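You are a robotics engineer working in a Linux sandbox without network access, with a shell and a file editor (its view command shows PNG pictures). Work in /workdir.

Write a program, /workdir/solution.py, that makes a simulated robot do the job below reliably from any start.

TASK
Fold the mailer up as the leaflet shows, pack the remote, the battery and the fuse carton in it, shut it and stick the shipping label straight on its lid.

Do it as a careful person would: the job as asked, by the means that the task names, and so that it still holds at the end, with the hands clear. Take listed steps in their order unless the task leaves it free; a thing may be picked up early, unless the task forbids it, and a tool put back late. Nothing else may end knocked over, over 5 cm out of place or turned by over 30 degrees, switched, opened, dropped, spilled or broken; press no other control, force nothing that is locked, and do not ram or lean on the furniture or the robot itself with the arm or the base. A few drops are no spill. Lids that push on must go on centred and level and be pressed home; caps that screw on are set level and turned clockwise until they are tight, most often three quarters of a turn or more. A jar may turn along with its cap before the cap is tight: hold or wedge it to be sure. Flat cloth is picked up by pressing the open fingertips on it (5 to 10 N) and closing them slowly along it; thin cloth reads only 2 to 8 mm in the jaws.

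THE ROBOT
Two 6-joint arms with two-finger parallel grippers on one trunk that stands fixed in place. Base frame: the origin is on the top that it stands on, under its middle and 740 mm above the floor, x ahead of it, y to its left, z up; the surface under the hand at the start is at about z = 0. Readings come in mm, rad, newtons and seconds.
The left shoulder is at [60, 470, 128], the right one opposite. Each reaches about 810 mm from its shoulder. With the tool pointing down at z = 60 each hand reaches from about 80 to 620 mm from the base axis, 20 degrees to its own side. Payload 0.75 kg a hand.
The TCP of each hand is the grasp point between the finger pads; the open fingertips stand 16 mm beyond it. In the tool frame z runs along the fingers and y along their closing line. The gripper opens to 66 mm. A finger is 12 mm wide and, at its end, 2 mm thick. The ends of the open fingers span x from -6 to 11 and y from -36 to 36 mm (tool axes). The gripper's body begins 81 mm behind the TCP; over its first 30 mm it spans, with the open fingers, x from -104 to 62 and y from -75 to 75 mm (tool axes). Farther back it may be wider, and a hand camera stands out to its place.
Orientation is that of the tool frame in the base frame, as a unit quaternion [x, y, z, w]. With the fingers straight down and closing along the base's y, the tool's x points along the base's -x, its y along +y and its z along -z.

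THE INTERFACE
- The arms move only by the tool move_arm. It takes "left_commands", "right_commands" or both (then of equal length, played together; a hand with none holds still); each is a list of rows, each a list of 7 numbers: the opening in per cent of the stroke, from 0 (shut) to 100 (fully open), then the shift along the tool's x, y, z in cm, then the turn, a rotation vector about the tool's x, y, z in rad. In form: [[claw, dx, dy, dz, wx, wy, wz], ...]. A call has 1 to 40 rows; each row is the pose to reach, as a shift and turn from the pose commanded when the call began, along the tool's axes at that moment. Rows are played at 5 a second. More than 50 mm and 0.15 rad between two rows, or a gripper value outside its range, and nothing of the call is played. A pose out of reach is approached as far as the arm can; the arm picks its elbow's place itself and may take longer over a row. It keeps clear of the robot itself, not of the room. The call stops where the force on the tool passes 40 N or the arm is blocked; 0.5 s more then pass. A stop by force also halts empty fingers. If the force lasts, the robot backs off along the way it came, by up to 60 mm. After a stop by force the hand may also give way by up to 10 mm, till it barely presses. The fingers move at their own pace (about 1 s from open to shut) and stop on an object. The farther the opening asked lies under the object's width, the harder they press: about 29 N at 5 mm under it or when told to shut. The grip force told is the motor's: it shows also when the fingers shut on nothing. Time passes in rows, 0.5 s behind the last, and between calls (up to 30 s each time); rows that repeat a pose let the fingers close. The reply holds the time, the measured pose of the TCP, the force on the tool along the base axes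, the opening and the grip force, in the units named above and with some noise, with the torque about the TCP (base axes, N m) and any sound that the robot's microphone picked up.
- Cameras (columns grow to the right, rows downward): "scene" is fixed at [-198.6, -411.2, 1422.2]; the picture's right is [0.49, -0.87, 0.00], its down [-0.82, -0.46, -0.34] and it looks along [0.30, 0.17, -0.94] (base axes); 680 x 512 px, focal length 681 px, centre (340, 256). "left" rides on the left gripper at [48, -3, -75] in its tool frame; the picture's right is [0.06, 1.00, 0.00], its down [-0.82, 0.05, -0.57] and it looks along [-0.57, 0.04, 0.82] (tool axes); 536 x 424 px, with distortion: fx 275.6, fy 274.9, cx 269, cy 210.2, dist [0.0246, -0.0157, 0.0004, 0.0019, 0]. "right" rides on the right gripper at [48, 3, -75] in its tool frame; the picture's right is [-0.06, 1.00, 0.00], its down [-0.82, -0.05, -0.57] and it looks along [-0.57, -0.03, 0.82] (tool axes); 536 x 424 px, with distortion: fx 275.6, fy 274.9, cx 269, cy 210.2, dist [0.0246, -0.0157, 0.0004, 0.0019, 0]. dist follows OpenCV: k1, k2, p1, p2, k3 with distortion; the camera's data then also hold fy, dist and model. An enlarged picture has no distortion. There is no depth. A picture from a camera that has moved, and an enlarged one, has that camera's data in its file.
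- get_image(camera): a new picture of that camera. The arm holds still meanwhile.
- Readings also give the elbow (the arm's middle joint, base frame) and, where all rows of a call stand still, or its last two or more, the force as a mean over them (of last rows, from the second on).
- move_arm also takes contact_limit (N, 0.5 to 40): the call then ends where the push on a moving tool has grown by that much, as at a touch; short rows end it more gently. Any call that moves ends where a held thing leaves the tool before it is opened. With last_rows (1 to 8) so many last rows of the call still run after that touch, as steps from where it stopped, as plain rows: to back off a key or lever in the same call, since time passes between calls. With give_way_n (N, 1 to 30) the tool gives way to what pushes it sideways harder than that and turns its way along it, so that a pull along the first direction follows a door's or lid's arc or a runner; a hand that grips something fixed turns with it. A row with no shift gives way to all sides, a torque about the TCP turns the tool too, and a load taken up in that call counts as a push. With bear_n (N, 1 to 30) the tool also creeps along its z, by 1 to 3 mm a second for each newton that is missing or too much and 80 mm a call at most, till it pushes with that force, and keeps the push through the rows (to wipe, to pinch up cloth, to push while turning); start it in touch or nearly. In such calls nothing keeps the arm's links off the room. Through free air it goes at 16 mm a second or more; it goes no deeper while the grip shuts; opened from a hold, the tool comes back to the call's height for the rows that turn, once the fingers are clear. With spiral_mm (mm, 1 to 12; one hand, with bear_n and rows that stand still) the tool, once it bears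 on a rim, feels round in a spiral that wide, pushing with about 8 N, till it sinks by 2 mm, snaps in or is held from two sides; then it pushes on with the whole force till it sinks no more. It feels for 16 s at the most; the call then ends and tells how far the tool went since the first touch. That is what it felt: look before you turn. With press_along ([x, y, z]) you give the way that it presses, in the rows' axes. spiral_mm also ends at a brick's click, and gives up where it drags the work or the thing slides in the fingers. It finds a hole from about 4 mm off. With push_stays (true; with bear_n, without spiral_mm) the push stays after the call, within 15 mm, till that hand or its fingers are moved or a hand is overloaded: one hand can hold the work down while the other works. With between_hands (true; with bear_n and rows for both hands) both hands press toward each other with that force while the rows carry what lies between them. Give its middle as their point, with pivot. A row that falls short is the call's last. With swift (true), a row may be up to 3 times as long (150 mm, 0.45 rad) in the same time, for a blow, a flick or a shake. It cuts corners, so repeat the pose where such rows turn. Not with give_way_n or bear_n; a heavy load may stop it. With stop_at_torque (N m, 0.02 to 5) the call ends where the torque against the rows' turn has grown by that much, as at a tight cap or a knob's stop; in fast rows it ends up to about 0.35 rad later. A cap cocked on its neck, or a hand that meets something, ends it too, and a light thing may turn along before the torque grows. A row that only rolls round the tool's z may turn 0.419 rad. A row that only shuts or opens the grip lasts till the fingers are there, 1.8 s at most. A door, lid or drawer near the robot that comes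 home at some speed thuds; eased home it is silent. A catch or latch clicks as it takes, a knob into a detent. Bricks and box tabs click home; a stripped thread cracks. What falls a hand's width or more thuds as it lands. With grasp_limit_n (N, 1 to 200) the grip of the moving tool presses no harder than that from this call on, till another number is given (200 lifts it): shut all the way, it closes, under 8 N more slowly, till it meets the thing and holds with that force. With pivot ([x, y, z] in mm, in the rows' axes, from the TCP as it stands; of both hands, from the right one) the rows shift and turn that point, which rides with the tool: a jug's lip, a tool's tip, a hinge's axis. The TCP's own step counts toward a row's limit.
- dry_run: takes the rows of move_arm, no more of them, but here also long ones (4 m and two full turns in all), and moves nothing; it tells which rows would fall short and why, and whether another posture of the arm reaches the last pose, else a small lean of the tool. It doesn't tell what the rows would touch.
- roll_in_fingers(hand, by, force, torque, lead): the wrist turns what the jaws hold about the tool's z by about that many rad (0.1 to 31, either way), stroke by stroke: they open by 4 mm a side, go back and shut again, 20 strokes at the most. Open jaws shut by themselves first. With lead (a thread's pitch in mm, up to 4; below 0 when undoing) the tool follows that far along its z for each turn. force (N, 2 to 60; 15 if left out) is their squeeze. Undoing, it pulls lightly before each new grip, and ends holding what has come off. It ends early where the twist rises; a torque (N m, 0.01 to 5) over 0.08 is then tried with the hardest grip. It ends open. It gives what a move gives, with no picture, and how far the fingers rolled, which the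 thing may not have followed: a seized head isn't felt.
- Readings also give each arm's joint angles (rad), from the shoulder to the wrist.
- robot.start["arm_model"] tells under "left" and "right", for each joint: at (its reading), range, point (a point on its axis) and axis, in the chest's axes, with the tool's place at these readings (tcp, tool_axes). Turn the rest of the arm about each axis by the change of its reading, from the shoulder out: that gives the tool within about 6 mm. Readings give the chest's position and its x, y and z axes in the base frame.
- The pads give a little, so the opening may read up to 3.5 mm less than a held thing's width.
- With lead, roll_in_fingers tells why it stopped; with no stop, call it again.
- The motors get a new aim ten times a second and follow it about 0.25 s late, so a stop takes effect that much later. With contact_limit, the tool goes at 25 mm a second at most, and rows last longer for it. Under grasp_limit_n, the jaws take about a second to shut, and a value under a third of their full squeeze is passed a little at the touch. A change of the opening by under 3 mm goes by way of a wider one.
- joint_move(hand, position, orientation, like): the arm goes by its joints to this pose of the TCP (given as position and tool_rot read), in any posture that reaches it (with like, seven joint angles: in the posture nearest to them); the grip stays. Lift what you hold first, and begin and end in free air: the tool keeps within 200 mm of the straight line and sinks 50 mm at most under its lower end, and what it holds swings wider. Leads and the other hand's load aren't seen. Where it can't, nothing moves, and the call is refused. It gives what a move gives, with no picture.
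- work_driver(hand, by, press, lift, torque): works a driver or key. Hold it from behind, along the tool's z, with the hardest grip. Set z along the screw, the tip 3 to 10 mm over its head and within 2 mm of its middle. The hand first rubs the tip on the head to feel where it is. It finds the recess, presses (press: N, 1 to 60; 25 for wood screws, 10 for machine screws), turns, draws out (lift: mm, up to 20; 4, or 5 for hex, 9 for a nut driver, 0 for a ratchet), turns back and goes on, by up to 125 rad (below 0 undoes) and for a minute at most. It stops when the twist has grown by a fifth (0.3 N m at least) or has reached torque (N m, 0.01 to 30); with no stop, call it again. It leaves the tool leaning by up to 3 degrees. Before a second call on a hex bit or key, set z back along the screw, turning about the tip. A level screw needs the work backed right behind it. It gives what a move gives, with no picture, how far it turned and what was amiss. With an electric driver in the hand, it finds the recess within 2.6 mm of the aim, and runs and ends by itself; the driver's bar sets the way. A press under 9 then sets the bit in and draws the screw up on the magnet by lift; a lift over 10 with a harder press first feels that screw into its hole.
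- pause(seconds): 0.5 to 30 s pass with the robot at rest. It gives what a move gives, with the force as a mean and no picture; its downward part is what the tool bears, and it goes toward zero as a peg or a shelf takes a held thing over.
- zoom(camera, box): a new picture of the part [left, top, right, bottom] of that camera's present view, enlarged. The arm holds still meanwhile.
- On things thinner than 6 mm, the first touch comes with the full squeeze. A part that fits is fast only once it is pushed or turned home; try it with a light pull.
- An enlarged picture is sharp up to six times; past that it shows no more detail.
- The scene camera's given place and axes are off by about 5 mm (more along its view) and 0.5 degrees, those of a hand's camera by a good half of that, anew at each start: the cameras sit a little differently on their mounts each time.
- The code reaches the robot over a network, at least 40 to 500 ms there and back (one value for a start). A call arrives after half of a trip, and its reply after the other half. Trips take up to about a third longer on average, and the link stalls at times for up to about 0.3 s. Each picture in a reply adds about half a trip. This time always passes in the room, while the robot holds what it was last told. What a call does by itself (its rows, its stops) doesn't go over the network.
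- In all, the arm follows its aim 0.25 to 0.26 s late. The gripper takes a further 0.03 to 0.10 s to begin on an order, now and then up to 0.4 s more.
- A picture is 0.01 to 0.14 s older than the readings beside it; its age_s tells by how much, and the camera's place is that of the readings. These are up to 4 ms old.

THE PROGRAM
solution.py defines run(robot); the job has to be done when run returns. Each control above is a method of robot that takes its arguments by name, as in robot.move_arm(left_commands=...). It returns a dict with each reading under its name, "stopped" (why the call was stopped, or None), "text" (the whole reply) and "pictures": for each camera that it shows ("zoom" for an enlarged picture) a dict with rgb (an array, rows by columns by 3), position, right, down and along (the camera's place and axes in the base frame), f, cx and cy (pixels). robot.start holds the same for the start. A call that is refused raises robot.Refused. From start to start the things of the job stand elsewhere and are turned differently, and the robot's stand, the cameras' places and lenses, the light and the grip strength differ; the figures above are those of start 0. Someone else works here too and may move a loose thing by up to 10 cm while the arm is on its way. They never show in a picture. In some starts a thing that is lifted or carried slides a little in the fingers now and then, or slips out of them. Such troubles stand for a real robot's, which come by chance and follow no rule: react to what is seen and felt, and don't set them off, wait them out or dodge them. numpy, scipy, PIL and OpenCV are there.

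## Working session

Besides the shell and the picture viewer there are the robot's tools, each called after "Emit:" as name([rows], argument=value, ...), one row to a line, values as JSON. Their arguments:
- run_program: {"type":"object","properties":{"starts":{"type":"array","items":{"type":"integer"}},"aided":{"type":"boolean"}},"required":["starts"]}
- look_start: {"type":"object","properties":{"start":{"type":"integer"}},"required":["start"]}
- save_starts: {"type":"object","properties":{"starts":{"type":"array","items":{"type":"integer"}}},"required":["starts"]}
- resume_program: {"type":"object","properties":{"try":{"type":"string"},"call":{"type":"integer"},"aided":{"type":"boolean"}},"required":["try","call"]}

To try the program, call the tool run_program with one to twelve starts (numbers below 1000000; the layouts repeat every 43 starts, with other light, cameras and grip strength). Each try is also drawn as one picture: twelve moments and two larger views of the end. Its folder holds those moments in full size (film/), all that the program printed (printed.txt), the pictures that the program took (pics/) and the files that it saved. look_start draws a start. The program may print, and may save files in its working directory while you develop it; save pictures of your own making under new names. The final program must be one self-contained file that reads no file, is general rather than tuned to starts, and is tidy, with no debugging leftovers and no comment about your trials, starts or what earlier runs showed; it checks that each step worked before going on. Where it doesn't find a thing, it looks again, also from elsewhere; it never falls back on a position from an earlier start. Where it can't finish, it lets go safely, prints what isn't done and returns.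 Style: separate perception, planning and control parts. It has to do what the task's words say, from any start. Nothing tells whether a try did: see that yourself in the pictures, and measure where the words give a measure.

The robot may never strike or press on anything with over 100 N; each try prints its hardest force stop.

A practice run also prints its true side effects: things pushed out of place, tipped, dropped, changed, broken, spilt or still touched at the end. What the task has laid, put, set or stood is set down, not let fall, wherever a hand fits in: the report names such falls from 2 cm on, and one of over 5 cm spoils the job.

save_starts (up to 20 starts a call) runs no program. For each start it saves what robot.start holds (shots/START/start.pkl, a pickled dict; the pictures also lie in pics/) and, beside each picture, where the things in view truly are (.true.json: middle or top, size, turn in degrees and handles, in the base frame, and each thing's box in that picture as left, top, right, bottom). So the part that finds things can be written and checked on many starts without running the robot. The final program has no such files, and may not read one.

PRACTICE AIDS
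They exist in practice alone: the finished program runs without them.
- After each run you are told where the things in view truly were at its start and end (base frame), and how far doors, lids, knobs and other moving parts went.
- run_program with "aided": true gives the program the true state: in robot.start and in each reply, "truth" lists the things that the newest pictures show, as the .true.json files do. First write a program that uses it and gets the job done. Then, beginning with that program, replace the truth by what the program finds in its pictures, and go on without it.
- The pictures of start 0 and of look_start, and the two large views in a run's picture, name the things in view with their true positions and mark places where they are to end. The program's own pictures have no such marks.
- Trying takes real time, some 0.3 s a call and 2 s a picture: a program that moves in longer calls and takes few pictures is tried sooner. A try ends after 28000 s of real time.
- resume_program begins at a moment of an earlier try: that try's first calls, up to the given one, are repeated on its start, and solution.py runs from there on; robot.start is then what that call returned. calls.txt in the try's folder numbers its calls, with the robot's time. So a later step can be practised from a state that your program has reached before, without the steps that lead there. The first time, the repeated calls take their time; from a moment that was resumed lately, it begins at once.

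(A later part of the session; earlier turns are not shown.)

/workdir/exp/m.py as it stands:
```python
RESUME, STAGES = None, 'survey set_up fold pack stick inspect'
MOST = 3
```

```bash
cd /workdir && ./mk.sh exp/dev2.py exp/m.py && cat src/50_job.py
```

```text
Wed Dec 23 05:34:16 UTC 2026
# ======================================================================
# The job: look, do the next step, look whether it worked
# ======================================================================
class Job:
    TRIES = 4

    def __init__(self, robot):
        self.rig, self.tries, self.rounds = Rig(robot), Counter(), []
        self.mailer = self.label = self.fixed = self.load = self.pinch = None
        self.items, self.packed, self.views = {}, {}, []

    def count(self, *what, most=TRIES):
        self.tries[what] += 1
        if self.tries[what] > most:
            raise CannotGoOn('this kept failing: ' + ' '.join(what).replace('_', ' '))

    def persist(self, stage):
        """Does a stage. After a blocked move the hands get clear, and the stage goes on from what is seen then."""
        while True:
            with suppress(Blocked):
                return stage()
            self.count('move the hands', most=6)
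            with suppress(Blocked):
                self.get_clear()
                if self.fixed:
                    self.observe(self.mailer)

    def get_clear(self):
        with suppress(Blocked):
            if self.load:
                self.set_down(*self.load)
        self.rig.let_go()

    @property
    def room(self):
        return furnish(self.fixed, self.items, self.label)

    def go_home(self):
        station = self.station
        homes = {hand: [HOME.on_side_of(hand).placed(station)] for hand in HANDS}
        for hand in HANDS:
            if arms_meet(hand, [self.rig[hand].aim], *homes[OTHER[hand]]):
                self.rig.swing(hand, *homes[hand])
        self.rig.move(homes, FAST, 0.73, by_joints=True)

    @property
    def from_home(self):
        station = self.station
        return max(np.linalg.norm(self.rig[hand].aim.frame.p - HOME.on_side_of(hand).placed(station).frame.p) for hand in HANDS)

    @property
    def station(self):
        """The frame nearest to the mailer's in which both hands have room to stand by."""
        here = pose_of(self.mailer.frame)
        poses = np.r_[[here], STATIONS] if abs(wrap(here[2] - BEST_STATION[2])) < 0.7 else STATIONS
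        slack = self.fixed.slack({hand: [HOME.on_side_of(hand)] for hand in HANDS}, poses)
        return on_table(*poses[np.argmin(np.linalg.norm((poses - here)[:, :2], axis=1) + np.abs(poses[:, 2] - BEST_STATION[2])
                                         + 50 * np.maximum(-5 - slack, 0))])

    # ---- Looking
    def look_from(self, ways, frame):
        views = []
        for w in ways:
            self.rig.move({hand: [w.on_side_of(hand).placed(frame)] for hand in HANDS}, FAST, learn=0.4 * (w is not HOME))
            views += [self.rig.look(hand) for hand in HANDS]
        return views

    def calibrate(self, views):
        """Learns the arms' errors from views of the flat mailer, and with them its exact place."""
        rig = self.rig
        self.rounds.append([])
        for _ in range(2):
            found = [(view, locate_camera(view, self.mailer.frame)) for view in views]
            self.rounds[-1] = [(view.hand, view.q, *place) for view, place in found if place]
            models, shift = fit_arms(self.rounds, {hand: rig[hand].mount for hand in HANDS})
            self.mailer = Mailer(shift @ self.mailer.frame)
            for hand, arm in rig.arms.items():
                arm.model, arm.aim = models[hand], Way(models[hand].frame(arm.wanted), arm.aim.opening)
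            for view in views:
                view.frame = rig[view.hand].camera(view.q)
            if len(self.rounds[-1]) > 0.8 * len(views):
                break

    def survey(self):
        """Finds the mailer, the items, the label and the free table."""
        rig, middle = self.rig, on_table(*BEST_STATION)
        views, overviews = [], []
        for w in SURVEY:
            views += self.look_from([w], middle)
            if w in (SURVEY[0], SURVEY[-1]):
                overviews.append(rig.overview())
        for hand, arm in rig.arms.items():
            arm.mount = fit_mount([view for view in views if view.hand == hand], arm.mount, STROKE)
        for view in views:
            rig.hide_fingers(view)
        blank = next(filter(None, map(find_blank, overviews + [rig.scene] + views)), None)
        if blank is None:
            raise CannotGoOn('the mailer is not to be seen')
        self.mailer = Mailer(blank)
        self.calibrate(views)
        located = next(filter(None, (locate_camera(view, self.mailer.frame, 0.15) for view in overviews)), None)
        for view in overviews + [rig.scene] if located else ():
            view.frame = located[0]
        views += overviews
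        self.items = {name: self.search(name, views) for name in ITEMS}
        self.label = self.search('label', views + [rig.scene])
        self.fixed = rig.room = fixtures(clear_table(views + [rig.scene]), self.mailer, self.items, self.label)

    def search(self, name, views, near=None, not_at=()):
        """A thing's rough frame; more views from elsewhere are added till it shows."""
        for w in [None, *WIDE_SURVEY]:
            if w:
                self.go_home()
                views += self.look_from([w], on_table(*BEST_STATION)) + [self.rig.overview()]
                self.go_home()
            frame = search_thing(views, name, near, not_at)
            if frame:
                return frame
        raise CannotGoOn(f'the {name} is not to be seen')

    def look_closely(self, hand, name, rough, height, camera):
        """A thing's exact frame, or None, from a hand's camera over where it was last seen."""
        viewpoint = best_viewpoint(with_mailer(self.room, self.mailer), hand, rough.p, height, camera)
        if np.linalg.norm(viewpoint.frame.p - self.rig[hand].frame.p) > 200:
            self.rig.swing(hand, near_shoulder(hand, viewpoint, 220))
        self.rig.swing(hand, viewpoint)
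        return find_thing(self.rig.look(hand), name, rough.p)

    def withdraw(self, hand):
        aim = self.rig[hand].aim
        self.rig.move({hand: [aim.but(max(110 - aim.frame.p[2], 0)), near_shoulder(hand, aim, 220)]}, FAST)
        self.go_home()

    def observe(self, expected):
        """Sees from both hands where the mailer stands and how far its creases are folded."""
        before, self.mailer = self.mailer, expected
        for _ in range(3):
            if self.from_home > 30:
                self.go_home()
            self.views = [self.rig.look(hand) for hand in HANDS]
            self.mailer, doubt = fit_mailer(self.views, expected.changed(self.mailer.frame), before)
            if doubt < SURE and self.from_home < 45:
                return
            if doubt > SURE and before.angles['front'] < WALL_STILL_UP:
                self.mailer = before = before.changed(find_blank(self.rig.overview()))
        if doubt > 4 * SURE:
            raise CannotGoOn('the mailer is not to be made out')

    # ---- Items
    def find_item(self, name):
        """Looks at an item from closer and closer, till it is where it was last seen. Gives the best grip on it."""
        height, close, missed, hand = FAR_LOOK, CLOSE_LOOK, [], None
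        while True:
            self.count('look at the', name, most=24)
            last = self.items[name]
            hand, frame, *_ = best_item_grip(with_mailer(self.room, self.mailer), name, last, hand)
            seen = self.look_closely(hand, name, frame, height, frame.yaw / DEG + 90)
            if seen:
                self.items[name] = seen = seen if np.cos(seen.yaw - frame.yaw) > 0 else seen @ HALF_TURN
                grip = best_item_grip(with_mailer(self.room, self.mailer), name, seen, hand)
                if grip[0] != hand:
                    self.withdraw(hand)
                elif height == close and np.linalg.norm(seen.p - last.p) < 15 and grip[1] is seen:
                    return grip
            elif height < FAR_LOOK:
                close += 20
            else:
                self.withdraw(hand)
                missed_before = [place for place in missed if np.linalg.norm(place - last.p) < 20]
                missed.append(last.p)
                self.items[name] = self.search(name, [self.rig.overview()], missed[0], missed_before)
            height = close if seen else FAR_LOOK

    def pick_up(self, name):
        """Grips an item and lifts it a little. Gives the hand, the item's frame on the table and the hand's lean."""
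        rig, squeeze, failed = self.rig, ITEMS[name][0] - 5, 0
        while True:
            self.count('pick up the', name, most=9)
            hand, frame, lean, slack = self.find_item(name)
            grip = item_grip(name, lean).placed(frame)
            if not rig.has_room(hand, [grip.but(35), grip]):
                slack = -np.inf
            if slack < 4 * failed and self.nudge(hand, name, slack - 12 * failed):
                continue
            rig.perform([({hand: [grip.but(35)]}, dict(speed=FAST, learn=0.4, by_joints=True)), ({hand: [grip]}, dict(speed=60, within=8)),
                         ({hand: [grip.but(0, squeeze)]}, {}), ({hand: [grip.but(32, squeeze)]}, dict(speed=100))])
            if self.holds(hand, name):
                self.load = hand, name, lean, frame
                return hand, frame, lean
            failed += 1
            if rig[hand].aim.opening == squeeze and rig[hand].width > squeeze + 1:
                rig.perform([({hand: [grip.but(2, squeeze)] + [grip.but(2)] * 3 + [grip.but(60)]}, dict(speed=100))])

    def nudge(self, looking, name, slack):
        """Pushes an item out of a tight spot, unless that is tighter still than gripping it there."""
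        options = nudges(with_mailer(self.room, self.mailer), name, self.items[name])[3 * self.tries['nudge the', name]:]
        if options[0][0] < 4 * slack:
            return False
        self.count('nudge the', name, most=6)
        self.withdraw(looking)
        _, hand, ways, pushed = next((option for option in options[:40] if self.rig.has_room(*option[1:3])), options[0])
        self.rig.perform([({hand: [near_shoulder(hand, ways[0], 220), ways[0]]}, dict(speed=FAST, by_joints=True)), ({hand: ways[1:]}, dict(speed=70))])
        self.withdraw(hand)
        self.items[name] = pushed
        return True

    def holds(self, hand, name):
        return -4.2 < self.rig[hand].width - ITEMS[name][0] < 3

    def set_down(self, hand, name, lean, place):
        grip = item_grip(name, lean).but(opening=ITEMS[name][0] - 5).placed(place)
        self.rig.move({hand: [grip.but(30)]})
        with suppress(Blocked):
            self.rig.move({hand: [grip.but(0.5)]}, speed=60)
        self.items[name], self.load = place, None
        self.rig.move({hand: [self.rig[hand].aim.but(opening=grip.opening + 20)]})
        self.withdraw(hand)

    def clear_items(self, wanted):
        """Sets aside the items that lie where these points have to go."""
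        for name in self.items:
            if self.room.only(name).gaps(wanted).min() < 14:
                hand, frame, lean = self.pick_up(name)
                place = parking_place(with_mailer(self.room, self.mailer), name, hand, frame, lean, wanted[wanted[:, 2] < 35])
                self.set_down(hand, name, lean, place)

    def put_in(self, name):
        """Carries an item into the box. Gives its place there if the hand kept hold of it all the way."""
        rig, place = self.rig, packing_place(name, self.packed)
        hand, origin, lean = self.pick_up(name)
        way_in, down, way_out = ([w.placed(self.mailer.frame) for w in ways] for ways in packing_ways(name, hand, lean, place))
        lifted = near_shoulder(hand, rig[hand].aim, 110)
        rig.move({hand: [lifted]})
        rig.swing(hand, way_in[0])
        if not self.holds(hand, name):
            self.load = None
            return None
        try:
            rig.move({hand: way_in[1:]}, learn=0.3)
            rig.move({hand: down[:1]}, speed=90, learn=0.3, within=8)
            rig.move({hand: down[1:]}, speed=40)
        except Blocked:
            rig.move({hand: way_in[::-1]})
            rig.swing(hand, lifted)
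            return self.set_down(hand, name, lean, origin)
        held, self.load = self.holds(hand, name), None
        rig.move({hand: way_out[:1]})
        rig.move({hand: way_out[1:]})
        return place if held else None

    def pack(self):
        fixed = self.room.without(*ITEMS)
        if not self.packed:
            self.slide_to(best_station(fixed, last_steps(fixed, self.mailer, self.items, self.label)), 25)
        while self.items:
            name = next(iter(self.items))
            self.count('pack the', name)
            place = self.put_in(name)
            self.observe(self.mailer)
            place = find_in_box(self.views, self.mailer, name) or place
            if place:
                self.packed[name] = place
                del self.items[name]
        self.mailer.done.add('packed')

    # ---- Folding
    def slide_to(self, goal, within=12):
        """Moves the mailer to a pose, after the items that are in its way or in that of the coming steps."""
        while np.linalg.norm(wrap((pose_of(self.mailer.frame) - goal) / (1000, 1000, 1)) * (1000, 1000, 150)) > within:
            self.count('slide the mailer', most=20)
            mailer, flat = self.mailer, self.mailer.angles['front'] < WALL_STILL_UP
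            path = slide_path(self.room, mailer, goal)
            fixed = self.room.without(*ITEMS)
            end, moves = cage(fixed, path) if flat else tow(fixed, mailer, path)
            if end < 1:
                return
            later = [carried(swept(choices[0]), goal[None])[0] for choices, _ in coming_steps(mailer, 9 * flat)]
            self.clear_items(np.concatenate([*carried(mailer.points(), path), *(swept(ways) for ways, _ in moves), *later]))
            self.rig.perform(moves)
            self.observe(mailer.changed(on_table(*path[end])))

    def set_up(self):
        """Brings the flat mailer to where both arms can work on it, and calibrates them there."""
        self.go_home()
        self.slide_to(best_station(self.room.without(*ITEMS), coming_steps(self.mailer)))
        pose = pose_of(self.station)[None]
        ways = [w for w in CLOSE_SURVEY if w is HOME or self.room.slack({hand: [w.on_side_of(hand)] for hand in HANDS}, pose)[0] > 0]
        self.calibrate(self.look_from(ways, self.station))

    def best_plan(self, pose):
        fixed = self.room.without(*ITEMS)
        return max(((fixed.slack(plan.ways(), pose[None])[0], plan) for plan in next_plans(self.mailer)), key=lambda pair: pair[0])

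    def do_step(self, step):
        slack, plan = self.best_plan(pose_of(self.mailer.frame))
        if slack < 0 and step is not press_lid and self.mailer.angles['lid'] < 30:
            goal = best_station(self.room.without(*ITEMS), coming_steps(self.mailer))
            if self.best_plan(goal)[0] > slack + 5:
                self.slide_to(goal)
                slack, plan = self.best_plan(pose_of(self.mailer.frame))
        self.count(step.__name__, plan.hand)
        was_up = self.mailer.angles['outer', SIDE[plan.hand]] > SIDE_UP
        self.clear_items(self.mailer.frame(swept(plan.ways())))
        self.rig.clicks = 0
        made = self.rig.perform(plan.moves, self.mailer.frame)
        unheard = step is roll_side and self.rig.clicks < 2
        self.observe(self.mailer.changed(None, plan.result, plan.done if made and not unheard else ()))
        if unheard and self.mailer.angles['outer', SIDE[plan.hand]] > SIDE_UP and was_up:
            self.mailer = self.mailer.changed(None, plan.result, plan.done)

    def fold(self):
        while step := next_step(self.mailer)[0]:
            self.do_step(step)

    # ---- The label
    def find_label(self):
        """Looks at the label closely. Gives the hand that did."""
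        while True:
            self.count('look at the label', most=8)
            hand = min(HANDS, key=lambda hand: np.linalg.norm(self.label.p - SHOULDER[hand]))
            seen = self.look_closely(hand, 'label', self.label, 100 + 10 * self.tries['look at the label',], -90 * SIDE[hand])
            if seen:
                self.label = seen
                return hand
            self.withdraw(hand)
            self.label = self.search('label', [self.rig.overview()], self.label.p)

    def peel(self):
        """Pinches the label's free end and draws it off the feeder."""
        rig, refused = self.rig, []
        while True:
            looking = self.find_label()
            for _, hand, grip, turns in label_options(self.room, self.label, self.mailer):
                near, pinch, off = ([w.placed(self.label) for w in ways] for ways in peel_label(*grip))
                if (hand, grip) not in refused and rig.has_room(hand, near + pinch + off):
                    break
            else:
                raise CannotGoOn('no hand can get at the label')
            if hand != looking:
                self.withdraw(looking)
            try:
                rig.swing(hand, near[0].but(20), near[0], learn=0.5)
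                rig.move({hand: [near[1].but(30)]}, learn=0.5)
                rig.move({hand: near[1:]}, learn=0.4, within=7)
                break
            except Blocked:
                refused.append((hand, grip))
                rig.let_go()
                self.withdraw(hand)
        self.pinch = hand, grip, turns
        rig.move({hand: pinch}, speed=35)
        if rig[hand].width > 4:  # the upper finger has caught on the feeder
            for opening in (rig[hand].width + 4, 0):
                rig.move({hand: [pinch[-1].but(4, opening)]})
        rig.move({hand: off}, speed=40)
        rig.move({hand: [off[-1].but(50)]})

    def label_slip(self, hand, grip):
        """Shows the hand to the other's camera. Gives how the label has slipped in the fingers, or None if it isn't seen."""
        rig, box = self.rig, self.mailer.frame
        shown, expected = show_label(hand, *grip[1:])
        rig.swing(hand, shown.but(20).placed(box), shown.placed(box))
        rig.swing(OTHER[hand], HOME.on_side_of(OTHER[hand]).placed(self.station))
        expected, pinch, view = rig[hand].frame @ shown.frame.inverse() @ expected, label_pinch(grip[1]), rig.look(OTHER[hand])
        turned = (expected @ pinch @ on_table(0, 0, by * DEG) @ pinch.inverse() for by in sorted(range(-75, 76, 15), key=abs))
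        seen = next(filter(None, (SLABS['label'].fit(view, frame, (12, 6, 3)) for frame in turned)), None)
        return seen and seen.inverse() @ expected

    def label_on_lid(self):
        """The label's frame on the lid, as seen from where it should be, or None."""
        target = self.mailer.frame @ label_place(self.mailer.angles)
        found = next(filter(None, (SLABS['label'].fit(view, target, (14, 7, 3)) for view in self.views)), None)
        return found and target.inverse() @ found

    def stick(self):
        """Lays the label on the lid; again and lower, if it clings to the finger."""
        laid = 0
        while not self.label_on_lid():
            if not self.pinch:
                self.peel()
            hand, grip, turns = self.pinch
            slip = self.label_slip(hand, grip)
            if not slip:
                lying = search_thing([self.rig.overview()], 'label', self.label.p)
                if lying and np.linalg.norm(lying.p - self.label.p) < 30:
                    self.pinch = None
                    self.go_home()
                    continue
                if laid:
                    break
            self.count('lay the label')
            box = self.mailer.frame.shifted(-1.5 * laid * UP)
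            plan = max((label_plan(self.mailer, hand, grip, some, slip or Frame()) for some in (turns, 1 - turns)),
                       key=lambda plan: min(laying_slack(self.room, plan, pose_of(box)[None]), -5))
            self.rig.swing(hand, plan.ways()[hand][0].but(30).placed(box))
            laid += self.rig.perform(plan.moves, box)
            self.observe(self.mailer)
        self.go_home()
        self.mailer.done.add('label laid')

    def inspect(self):
        label = self.label_on_lid()
        if not label or abs(label.yaw) > 5 * DEG:
            raise CannotGoOn('the label is not seen to lie straight on the lid')


def run(robot):
    job = Job(robot)
    stages = [(job.survey, 'finding the things'), (job.set_up, 'placing the mailer'), (job.fold, 'folding the mailer'),
              (job.pack, 'packing the items'), (job.fold, 'shutting the lid'), (job.stick, 'sticking the label on'),
              (job.fold, 'pressing the label down'), (job.inspect, 'checking the parcel')]
    for i, (stage, _) in enumerate(stages):
        try:
            job.persist(stage)
        except (CannotGoOn, robot.Refused) as reason:
            print(f'Stopped: {reason}. Not done: {", ".join(name for _, name in stages[i:])}.')
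            job.get_clear()
            return
```

```bash
cd /workdir && cat src/40_control.py && cat exp/dev2.py
```

```text
# ======================================================================
# Control
# ======================================================================
class Blocked(Exception):
    """A force, or the end of their reach, stopped the hands."""


class CannotGoOn(Exception):
    """The job can't be finished."""


def sag(q):
    """How far the arm's own weight draws its joints from their commands."""
    upper, fore, bend = q[1] + CRANK, q[1] + q[2], q[4]
    hand = rot_y(fore) @ rot_z(q[3]) @ rot_y(bend)
    return vec(0, 15 * np.sin(upper) + 11.7 * np.sin(fore) + 1.6 * hand[0, 2], 7.5 * np.sin(fore) + 1.8 * hand[0, 2],
               -8.3 * np.sin(fore) * hand[1, 2], -5 * hand[2, 0], 0) / 1000


class Arm:
    """Turns true hand frames into commands, allowing for the joints' errors, friction and give."""
    PLAY = vec(2.8, 16, 9.2, 3.3, 4, 3.3) / 1000
    STIFFNESS = vec(170, 270, 320, 65, 200, 50) * 1000
    ENDS = vec(-3.03, -1.79, 0.05, -3.03, -1.81, -3.03), vec(3.03, 1.21, 3.08, 3.03, 2.18, 3.03)

    def __init__(self, hand, reply):
        self.hand, self.model = hand, ArmModel(hand)
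        self.read(reply)
        self.mount = self.told_mount = (self.tcp @ Frame(TIP)).inverse() @ View(reply['pictures'][hand]).frame
        self.sent, self.adrift = self.tcp, True
        self.aim = Way(self.frame, min(self.width, STROKE))
        self.wanted, self.lean, self.bias = self.q, np.zeros(6), np.zeros(6)

    def read(self, reply):
        self.tcp = Frame(reply[self.hand + '_position'], Rotation.from_quat(reply[self.hand + '_tool_rot']).as_matrix())
        self.q = inverse(self.hand, self.tcp)
        self.width, self.joints = reply[self.hand + '_width'], reply[self.hand + '_joint angles']

    @property
    def frame(self):
        return self.model.frame(self.q)

    def command(self, way):
        q = self.model.angles(way.frame)
        give = np.zeros(6)
        if way.push.any():
            here = forward(self.hand, q)(TIP)
            levers = np.array([forward(self.hand, q + d)(TIP) - here for d in np.eye(6) * 1e-4]) / 1e-4
            give = levers @ way.push / self.STIFFNESS
        pressing_in_place = way.push.any() and np.allclose(q, self.wanted, atol=1e-6)
        self.lean = np.clip(self.lean + (q - self.wanted) / 0.0015, -1, 1) * (not pressing_in_place)
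        self.wanted = q
        return forward(self.hand, np.clip(q + self.lean * self.PLAY + give - sag(q) - self.bias, *self.ENDS))

    def camera(self, q):
        return self.model.frame(q) @ self.model.camera_turn @ self.mount

    def by_joints(self, ways, room):
        """The same ways with others between them, so that each joint turns evenly."""
        route = [self.aim]
        for goal in ways:
            ends = route[-1].frame, goal.frame
            a, b = map(self.model.angles, ends)
            count = int(np.abs(b - a).max() / 0.14) + 2
            for q, z in zip(np.linspace(a, b, count)[1:-1], np.linspace(ends[0].p[2], ends[1].p[2], count)[1:-1]):
                frame = self.model.frame(q)
                route.append(room.cleared(Way(frame.shifted(UP * max(z - frame.p[2], 0)), goal.opening)))
            route.append(goal)
        return route[1:]

    def rest(self):
        """The command that leaves the joints where they are, with no pull against their friction."""
        self.lean = np.zeros(6)
        return self.command(self.aim)

    def rows(self, commands):
        steps = [(self.sent.inverse() @ w.frame, np.clip(w.opening / STROKE, 0, 1) * 100) for w in commands]
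        return [[float(x) for x in (claw, *step.p / 10, *rot_vector(step.R))] for step, claw in steps]


ROW_LIMITS = vec(49, 0.146)


def step_size(a, b, limits):
    step = a.frame.inverse() @ b.frame
    return max(vec(np.linalg.norm(step.p), np.linalg.norm(rot_vector(step.R))) / limits)


def rows_between(last, goal, limits):
    return max(1, int(np.ceil(max(step_size(last[hand], goal[hand], limits) for hand in HANDS) - 0.02)))


class Rig:
    """Both arms, the cameras and the microphone."""

    def __init__(self, robot):
        self.robot, self.clicks, self.room = robot, 0, Room()
        self.arms = {hand: Arm(hand, robot.start) for hand in HANDS}
        self.scene = View(robot.start['pictures']['scene'])

    def __getitem__(self, hand):
        return self.arms[hand]

    def commands(self, ways, speed, turn):
        """Each hand's commanded frame and opening, row by row."""
        rows, legs = [], max(map(len, ways.values()), default=1)
        for i in range(legs):
            last = {hand: self[hand].aim for hand in HANDS}
            goal = {hand: ways[hand][i] if i < len(ways.get(hand, ())) else last[hand] for hand in HANDS}
            count = rows_between(last, goal, (speed / 5, turn / 5))
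            eased = [count - 0.45, count - 0.13] if i == legs - 1 and rows_between(last, goal, (9, 0.04)) > count else []
            for k in vec(*range(1, count), *eased, count) / count:
                rows.append({})
                for hand, arm in self.arms.items():
                    a, b = last[hand], goal[hand]
                    arm.aim = Way(a.frame.toward(b.frame, k), b.opening, a.push + (b.push - a.push) * k)
                    rows[-1][hand] = Way(arm.command(arm.aim) if hand in ways else arm.rest(), b.opening)
        return rows

    def within_limits(self, rows):
        """The row last sent and these, with others between them where a step is longer than the robot takes."""
        fine = [{hand: Way(self[hand].sent, 0) for hand in HANDS}]
        for row in rows:
            last, parts = fine[-1], rows_between(fine[-1], row, ROW_LIMITS)
            fine += [{hand: Way(last[hand].frame.toward(w.frame, (i + 1) / parts), w.opening) for hand, w in row.items()}
                     for i in range(parts)]
        return fine

    def anchor(self, arm):
        """Rows count from the last command, which isn't told at the start or after a call has ended early. This sets it anew."""
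        with suppress(self.robot.Refused):
            reply = self.robot.joint_move(hand=arm.hand, position=arm.sent.p.tolist(), like=arm.joints,
                                          orientation=Rotation.from_matrix(arm.sent.R).as_quat().tolist())
            arm.read(reply)
            arm.adrift = bool(reply['stopped'])

    def play(self, rows):
        """Plays the rows. Where a call ends early for a harmless reason, the next one takes up from there."""
        while rows:
            for arm in self.arms.values():
                if arm.adrift:
                    self.anchor(arm)
            rows = self.within_limits(rows)
            reply = self.robot.move_arm(**{hand + '_commands': self[hand].rows([row[hand] for row in rows[1:41]]) for hand in HANDS})
            self.clicks += (reply.get('heard') or '').count('click')
            let_go = re.search(r'stopped in row (\d+).*left the tool', reply['text'])
            short = re.findall(r'(left|right) hand out of reach.*?row (\d+).*?short by ([\d.]+) mm and ([\d.]+) rad', reply['text'])
            played = max(1, int(let_go[1]) - 1) if let_go else int(short[0][1]) if short else min(40, len(rows) - 1)
            missed = {hand: max(vec(float(shift), float(turn)) / ROW_LIMITS) for hand, _, shift, turn in short}
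            for hand, arm in self.arms.items():
                arm.read(reply)
                before, last = rows[played - 1][hand], rows[played][hand]
                share = min(missed.get(hand, 0) / max(step_size(before, last, ROW_LIMITS), 1e-6), 1)
                arm.sent = arm.tcp if reply['stopped'] else last.frame.toward(before.frame, share)
                arm.adrift |= bool(reply['stopped'] or short)
            if (reply['stopped'] and not let_go) or max(missed.values(), default=0) > 0.45:
                for arm in self.arms.values():
                    arm.wanted, arm.aim = arm.q, Way(arm.frame, arm.aim.opening)
                raise Blocked(reply['stopped'] or 'a pose is out of reach')
            rows = rows[played + 1:]

    def move(self, ways, speed=160, turn=0.68, learn=0, wait=0, by_joints=False, till_clicks=np.inf, within=np.inf):
        """Takes the hands through their ways together, at mm and rad a second; learns that share of the final error."""
        if self.clicks >= till_clicks:
            return
        if by_joints:
            ways = {hand: self[hand].by_joints(some, self.room) for hand, some in ways.items()}
        if len(ways) == 1:
            self.make_way(*ways, *ways.values())
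        self.play(self.commands(ways, speed, turn))
        for arm in map(self.arms.get, ways):
            if np.linalg.norm(arm.frame.p - arm.aim.frame.p) > within:
                raise Blocked(f'the {arm.hand} hand missed its place')
            if not arm.aim.push.any():
                arm.bias += learn * np.clip(arm.q - arm.wanted, -0.015, 0.015)
        if wait:
            self.play(self.commands({}, speed, turn) * int(wait * 5))

    def make_way(self, hand, ways):
        """Swings the other arm outward, if it stands by where this one has to go."""
        other = self[OTHER[hand]]
        if other.aim.frame.p[2] > 240 and arms_meet(hand, ways, other.aim):
            shoulder = Frame(SHOULDER[other.hand])
            aside = other.aim.placed(shoulder @ on_table(0, 0, 0.8 * SIDE[hand]) @ shoulder.inverse())
            self.play(self.commands({other.hand: other.by_joints([near_shoulder(other.hand, aside, 270)], self.room)}, FAST, 0.73))

    def perform(self, moves, frame=Frame()):
        """Makes the moves and tells whether all were made. Blocked hands that have pushed on nothing yet go back as they came."""
        trail = [{hand: [self[hand].aim] for hand in HANDS}]
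        try:
            for ways, how in moves:
                placed = {hand: [w.placed(frame) for w in some] for hand, some in ways.items()}
                self.move(placed, **how)
                trail.append(placed)
            return True
        except Blocked:
            if any(w.push.any() for ways in trail for some in ways.values() for w in some):
                self.let_go()
                return False
        for ways in reversed(trail):
            self.move({hand: some[::-1] for hand, some in ways.items()}, by_joints=True)
        return False

    def has_room(self, hand, ways):
        """Whether the robot would let a hand go through these ways, and a little nearer to its body still."""
        arm = self[hand]
        route = arm.by_joints([near_shoulder(hand, ways[0], 220)], self.room)[::-2][::-1]
        route += [w.placed(Frame(4 * unit((SHOULDER[hand] - w.frame.p) * (1, 1, 0)))) for w in ways]
        rows = arm.rows([Way(forward(hand, arm.model.angles(w.frame)), w.opening) for w in route])
        return "robot's body" not in self.robot.dry_run(**{hand + '_commands': rows})['text']

    def swing(self, hand, *ways, learn=0):
        """Takes one hand through free air, if need be by a detour on which it can turn freely."""
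        try:
            self.move({hand: ways}, FAST, 0.73, learn, by_joints=True)
        except Blocked:
            detour = [near_shoulder(hand, w, max(w.frame.p[2], 170)) for w in (self[hand].aim, ways[0])]
            self.move({hand: [*detour, *ways]}, FAST, 0.73, learn, by_joints=True)

    def let_go(self):
        """Both hands ease off, let go of any card and rise; one by one and away from their shoulders, if that is refused."""
        def rising(hand, out):
            here = Way(self[hand].frame, min(self[hand].width + 12, STROKE) * (self[hand].width > 1))
            clear = here.placed(Frame(out * unit((here.frame.p - SHOULDER[hand]) * (1, 1, 0)))).but(out)
            return [clear] * 3 + [clear.but(max(170 - clear.frame.p[2], 0))]

        try:
            self.move({hand: rising(hand, 0) for hand in HANDS}, 80)
        except Blocked:
            for hand in HANDS:
                with suppress(Blocked):
                    self.move({hand: rising(hand, 20)}, 80)

    def look(self, hand):
        """A view from a hand's camera, with the frame that it truly has."""
        arm = self[hand]
        view = View(self.robot.get_image(camera=hand)['pictures'][hand])
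        view.hand, view.q = hand, inverse(hand, view.frame @ arm.told_mount.inverse() @ Frame(-TIP))
        view.frame = arm.camera(view.q)
        if arm.mount is not arm.told_mount:
            self.hide_fingers(view)
        return view

    def hide_fingers(self, view):
        arm = self[view.hand]
        for finger in both_fingers(FINGER, arm.width):
            view.hide((view.frame @ arm.mount.inverse())(finger))

    def overview(self):
        """The scene camera's view of the table, enlarged."""
        at = self.scene.project(corners((-60, 700), (-600, 600), [0]))
        height, width = self.scene.free.shape
        box = [int(x) for x in (*np.maximum(at.min(0), 0), *np.minimum(at.max(0), (width, height)))]
        return View(self.robot.zoom(camera='scene', box=box)['pictures']['zoom'], self.scene.frame)




# ---------------- development only ----------------
import pickle, os, sys, time, types, traceback
np.set_printoptions(precision=1, suppress=True, linewidth=200)
TRUE_NAMES = {'front': 'front wall', 'back': 'back wall', 'lid': 'lid', 'tuck': 'tuck flap'}
for _s, _w in ((1, 'right'), (-1, 'left')):
    for _k, _n in (('outer', 'outer wall'), ('rim', 'wall top'), ('inner', 'inner wall'), ('back ear', 'back ear'), ('front ear', 'front ear'), ('wing', 'lid wing')):
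        TRUE_NAMES[_k, _s] = f'{_w} {_n}'
def short(n): return n[0].upper() if isinstance(n, str) else ''.join(w[0] for w in n[0].split()) + ('R' if n[1] > 0 else 'L')
def fmt(A, lim=2.5): return ' '.join(f'{short(n)}{a:.0f}' for n, a in A.items() if abs(a) > lim)
def fpose(F): return f'({F.p[0]:.0f},{F.p[1]:.0f},{F.yaw / DEG:.1f})'
def start_no(): return int(re.search(r'start(\d+)', os.getcwd())[1])
def true_angles(T):
    A = {}
    if 'mailer' in T and T['mailer']['tilt'] < 2:
        R = rot_z(T['mailer']['yaw'] * DEG)
        for n, child, sign in (('front', 'front ear', -1), ('back', 'back ear', 1), ('lid', 'wing', 1)):
            for s in (1, -1):
                t = T.get('mailer ' + TRUE_NAMES[child, s])
                if t: a = np.array(t['axis']) @ R * -s * sign; A[n] = np.arctan2(a[2], a[1] * sign) / DEG; A[n] += 360 * (A[n] < -90)
        if 'mailer back wall' in T: A['back'] = T['mailer back wall']['now']
        if 'lid' in A:
            if 'back' in A: A['lid'] -= A['back']
            elif 'mailer lid' in T: A['back'] = A['lid'] - T['mailer lid']['now']
            else: del A['lid']
    return {**A, **{n: T['mailer ' + w]['now'] for n, w in TRUE_NAMES.items() if 'mailer ' + w in T}}
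def chain_known(n, A): n = PANELS[n][0]; return n == 'floor' or (n in A and chain_known(n, A))
def true_pose(T, A):
    P, Q = [], []
    for n, w in TRUE_NAMES.items():
        if 'mailer ' + w in T and chain_known(n, A):
            u, v = PANELS[n][1]
            if not isinstance(n, str): v = {'back ear': 95, 'front ear': -95, 'wing': 186}.get(n[0], 0)
            P.append(panel_frame(n, A)((u, v, 1.5))[:2]); Q.append(T['mailer ' + w]['pivot'][:2])
    if 'mailer' in T:
        t = T['mailer']; F = on_table(*t['centre'][:2], t['yaw'] * DEG)
        for u in (-60, 60): P.append((u, 0)); Q.append(F((u, 0, 0))[:2])
    if len(P) < 2: return None
    P, Q = np.array(P) @ (1, 1j), np.array(Q) @ (1, 1j)
    a = np.angle(((Q - Q.mean()) * (P - P.mean()).conj()).sum()); c = Q.mean() - P.mean() * np.exp(1j * a)
    return on_table(c.real, c.imag, a)
class Spy:
    def __init__(s, robot):
        s._r, s.start, s.Refused, s.n, s.log, s.t = robot, robot.start, robot.Refused, 0, [], 0
        s.T, s.fresh, s.G = {}, {}, None; s.keep('start', {}, robot.start)
    def keep(s, name, k, r):
        new = {t['name']: t for t in r.get('truth') or []}
        if name == 'move_arm': s.fresh = {}
        s.T.update(new); s.fresh.update(new); s.t = r.get('time_s', s.t); s.last = r if 'left_force' in r else s.last
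        pics = {c: {a: b for a, b in p.items() if a != 'rgb'} for c, p in r['pictures'].items()} if name in ('start', 'get_image', 'zoom') else {}
        s.log.append((s.n, name, k if name != 'move_arm' else None, {**{a: r[a] for a in r if a != 'pictures'}, 'pictures': pics}))
    def __getattr__(s, name):
        def f(**k):
            try: r = getattr(s._r, name)(**k)
            except s.Refused as e: say('   REFUSED', name, str(e)[:150]); raise
            s.n += 1; s.keep(name, k, r)
            if name in ('move_arm', 'pause', 'joint_move'):
                extra = [l[:150] for l in r['text'].split('\n') if l and not l.startswith(('left_', 'right_', 'chest', 'time_s', 'left joints', 'right joints', 'stops so far'))]
                if extra: say('   >>', s.n, extra)
            if name == 'dry_run' and 'short' in r['text']: say('   dry', s.n, r['text'][28:130])
            return r
        return f
def say(*a):
    print(*a, file=OUT, flush=True); print(*a, file=MOVES, flush=True)
def caller():
    f = sys._getframe(2)
    while f.f_code.co_name in ('hold', 'leave', 'swing'): f = f.f_back
    return f'{f.f_code.co_name}:{f.f_lineno}'
TAGS, DATA = {}, []
_go, _move, _perform, _look, _real_fit = Plan.go, Rig.move, Rig.perform, Rig.look, fit_mailer
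def go(p, *a, **k): _go(p, *a, **k); TAGS[id(p.moves[-1][1])] = (p.moves[-1], caller())
def move(rig, ways, *a, tag=None, **k):
    tag = tag or caller()
    try: _move(rig, ways, *a, **k)
    finally:
        M = JOB.mailer.frame if JOB.mailer else Frame(); o = f'#{SPY.n} {SPY.t:.0f}s {tag}'
        for h in ways:
            arm = rig[h]; o += f' {h[0]}{M.local(arm.frame.p).round().astype(int)} e{(M.R.T @ (arm.frame.p - arm.aim.frame.p))} F{(M.R.T @ SPY.last[h + "_force"]).round().astype(int)} w{arm.width:.0f}'
        t = SPY.fresh.get('mailer')
        print(re.sub(r'\[ ', '[', re.sub(' +', ' ', o)), '|', f"{t['centre']} {t['yaw']:.0f} t{t['tilt']}".replace('.0', '') if t else '', fmt(true_angles(SPY.fresh)), file=MOVES, flush=True)
def perform(rig, moves, frame=Frame()):
    return _perform(rig, [(ways, dict(how, tag=TAGS.get(id(how), (0, 'slide'))[1])) for ways, how in moves], frame)
def look(rig, hand):
    v = _look(rig, hand); v.n = SPY.n
    DATA.append(('view', SPY.n, hand, v.frame, v.q, rig[hand].mount, rig[hand].width, caller())); return v
Plan.go, Rig.move, Rig.perform, Rig.look = go, move, perform, look
def full_truth(guess):
    A = true_angles(SPY.fresh); F = true_pose(SPY.fresh, A)
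    return guess.changed(SPY.G @ F, A) if F and SPY.G else None
def fit_mailer(views, expected, before):
    t = time.process_time(); got, doubt = _real_fit(views, expected, before); true = full_truth(got)
    DATA.append(('mailer', [v.n for v in views], *(m and m.changed() for m in (expected, before, true, got)), set(true_angles(SPY.fresh))))
    o = f'  #{SPY.n} {SPY.t:.0f}s {fpose(got.frame)} d{fpose(expected.frame.inverse() @ got.frame)} ' + fmt({n: a for n, a in got.angles.items() if max(abs(a - before.angles[n]), abs(a - expected.angles[n])) > 2.5}, -1)
    if true:
        D, bad = true.frame.inverse() @ got.frame, fmt({n: a - true.angles[n] for n, a in got.angles.items() if n[0] not in ('rim', 'inner') or abs(a - true.angles[n]) > 9}, 4.5)
        if bad or np.linalg.norm(D.p) > 2 or abs(D.yaw) > 0.015: o += f' ERR{fpose(D)} ' + bad
    say(o + f' doubt{doubt:.2f}' * int(doubt > 0.025)); return got, doubt
def off_truth(name, F):
    t = SPY.T.get('shipping label' if name == 'label' else name)
    if F is None: return 'NONE'
    if not t or not SPY.G: return fpose(F)
    D = (SPY.G @ on_table(*t['centre'][:2], t['yaw'] * DEG)).inverse() @ F
    return 'err' + fpose(on_table(*D.p[:2], D.yaw if name == 'label' else wrap(2 * D.yaw) / 2))
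def wrap_call(owner, name, after=None, before=None):
    f = getattr(owner, name) if owner else globals()[name]
    def g(*a, **k):
        if before: before(*a)
        r = f(*a, **k)
        if after: after(r, *a)
        return r
    setattr(owner, name, g) if owner else globals().__setitem__(name, g)
def gauge(r, job, views):
    F = true_pose(SPY.fresh, dict.fromkeys(PANELS, 0))
    if F: SPY.G = job.mailer.frame @ F.inverse()
    say('calib', len(job.rounds[-1]), '/', len(views), fpose(job.mailer.frame), 'gauge', F and fpose(F.inverse() @ job.mailer.frame))
def checkpoint(tag):
    robot, JOB.rig.robot = JOB.rig.robot, None
    os.makedirs('ck', exist_ok=True); d = {k: v for k, v in JOB.__dict__.items() if not callable(v) or k == 'label'}; d['rig'] = {k: v for k, v in JOB.rig.__dict__.items() if k not in ('scene', 'room')}
    if not os.path.exists('ck/fixed.pkl'):
        sc = View.__new__(View); sc.__dict__.update({k: v for k, v in JOB.rig.scene.__dict__.items() if k in ('focal', 'centre', 'dist', 'frame', 'free')})
        pickle.dump((JOB.fixed, sc), open('ck/fixed.pkl', 'wb'))
    del d['fixed']; pickle.dump((d, SPY.G, SPY.T), open(f'ck/{SPY.n}.pkl', 'wb')); JOB.rig.robot = robot
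    say(f'@{SPY.n} {tag}')
def in_box():
    F = true_pose(SPY.T, {})
    return ' '.join(f"{k[:3]}{F.local(t['centre']).round()} {wrap(t['yaw'] * DEG - F.yaw) / DEG:.0f} t{t.get('tilt')}" for k, t in SPY.T.items() if k in (*ITEMS, 'shipping label')).replace('.', '') if F else ''
wrap_call(Job, 'calibrate', gauge)
wrap_call(Job, 'survey', lambda r, j: say('survey', *(n[:3] + ' ' + off_truth(n, F) for n, F in {**j.items, 'label': j.label}.items())))
wrap_call(Job, 'do_step', before=lambda j, step: checkpoint(step.__name__))
wrap_call(Job, 'slide_to', before=lambda j, goal, *a: say('  slide to', goal * (1, 1, 1 / DEG)))
wrap_call(Job, 'count', before=lambda j, *w: w[-1] in HANDS and say('  by', w[-1], f'slack {j.best_plan(pose_of(j.mailer.frame))[0]:.0f}'))
wrap_call(Job, 'get_clear', before=lambda j: say('  GET CLEAR', j.load and j.load[1]))
for _n in ('set_up', 'pack', 'stick', 'inspect'): wrap_call(Job, _n, (lambda r, j: say('  ', in_box())) if _n == 'pack' else None, lambda j, n=_n: checkpoint(n))
wrap_call(None, 'find_thing', lambda r, v, n, near: say(f'  #{SPY.n} saw', n, off_truth(n, r)))
wrap_call(None, 'parking_place', lambda r, room, n, *a: say('  park', n, fpose(r)))
wrap_call(None, 'label_options', lambda r, *a: say('  label', r and (round(r[0][0]), r[0][1:])))
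wrap_call(None, 'find_in_box', lambda r, v, m, n: say('  in box', n, r and fpose(r)))
wrap_call(None, 'nudges', lambda r, room, n, *a: say('  nudge', n, round(r[0][0])))
wrap_call(SLABS['label'], 'fit', lambda r, v, f, *a: (DATA.append(('label', v.n, f, r)), say('  label fit', r and fpose(f.inverse() @ r))))
_run, _Job = run, Job
def limited(count): return lambda j, *w, most=None: count(j, *w, most=min(most or MOST, 3 * MOST + 2))
MOST = 2
def run(robot):
    global SPY, JOB, OUT, MOVES, Job, VARIANT
    mod = sys.modules['sol'] = types.ModuleType('sol')
    for n, c in list(globals().items()):
        if isinstance(c, type) and c.__module__ in (Spy.__module__, 'sol') and c is not Spy: c.__module__ = 'sol'; setattr(mod, c.__name__, c)
    SPY, OUT, MOVES, t0, VARIANT = Spy(robot), open('out.txt', 'w'), open('moves.txt', 'w'), time.time(), start_no()
    if RESUME:
        globals()['RESUME'] = RESUME[VARIANT] if isinstance(RESUME, dict) else RESUME
        d, SPY.G, SPY.T = pickle.load(open(f'/workdir/runs/{RESUME[0]}/ck/{RESUME[1]}.pkl', 'rb')); SPY.n = RESUME[1]
        JOB, rig = _Job.__new__(_Job), Rig.__new__(Rig); rig.__dict__.update(d['rig']); JOB.__dict__.update(d); JOB.rig, rig.robot = rig, SPY
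        JOB.fixed, rig.scene = pickle.load(open(f'/workdir/runs/{RESUME[0]}/ck/fixed.pkl', 'rb')); JOB.tries.clear(); rig.room = JOB.fixed; JOB.__dict__.setdefault('pinch', None)
        for arm in rig.arms.values():
            if not hasattr(arm, 'adrift'): arm.read(robot.start) if 'left_position' in robot.start else arm.read(SPY.pause(seconds=0.5)); arm.adrift, arm.bias = True, np.zeros(6)
    else: JOB = _Job(SPY)
    for n in ('survey', 'set_up', 'fold', 'pack', 'stick', 'inspect'):
        if n not in STAGES: setattr(JOB, n, lambda: None)
    Job = lambda robot: JOB
    _Job.count = limited(_Job.count)
    try: _run(SPY)
    except Exception: say(*[f'{f.name}:{f.lineno}' for f in traceback.extract_tb(sys.exc_info()[2])[-5:]], repr(sys.exc_info()[1])[:200]); print('CRASH')
    finally:
        Job = _Job
        say(f'END {SPY.t:.0f}s real {time.time() - t0:.0f}s', fmt(true_angles(SPY.T)), '|', in_box())
        pickle.dump((SPY.log, DATA, SPY.G), open('log.pkl', 'wb')); print('\n' * 1990)
RESUME, STAGES = None, 'survey set_up fold pack stick inspect'
```

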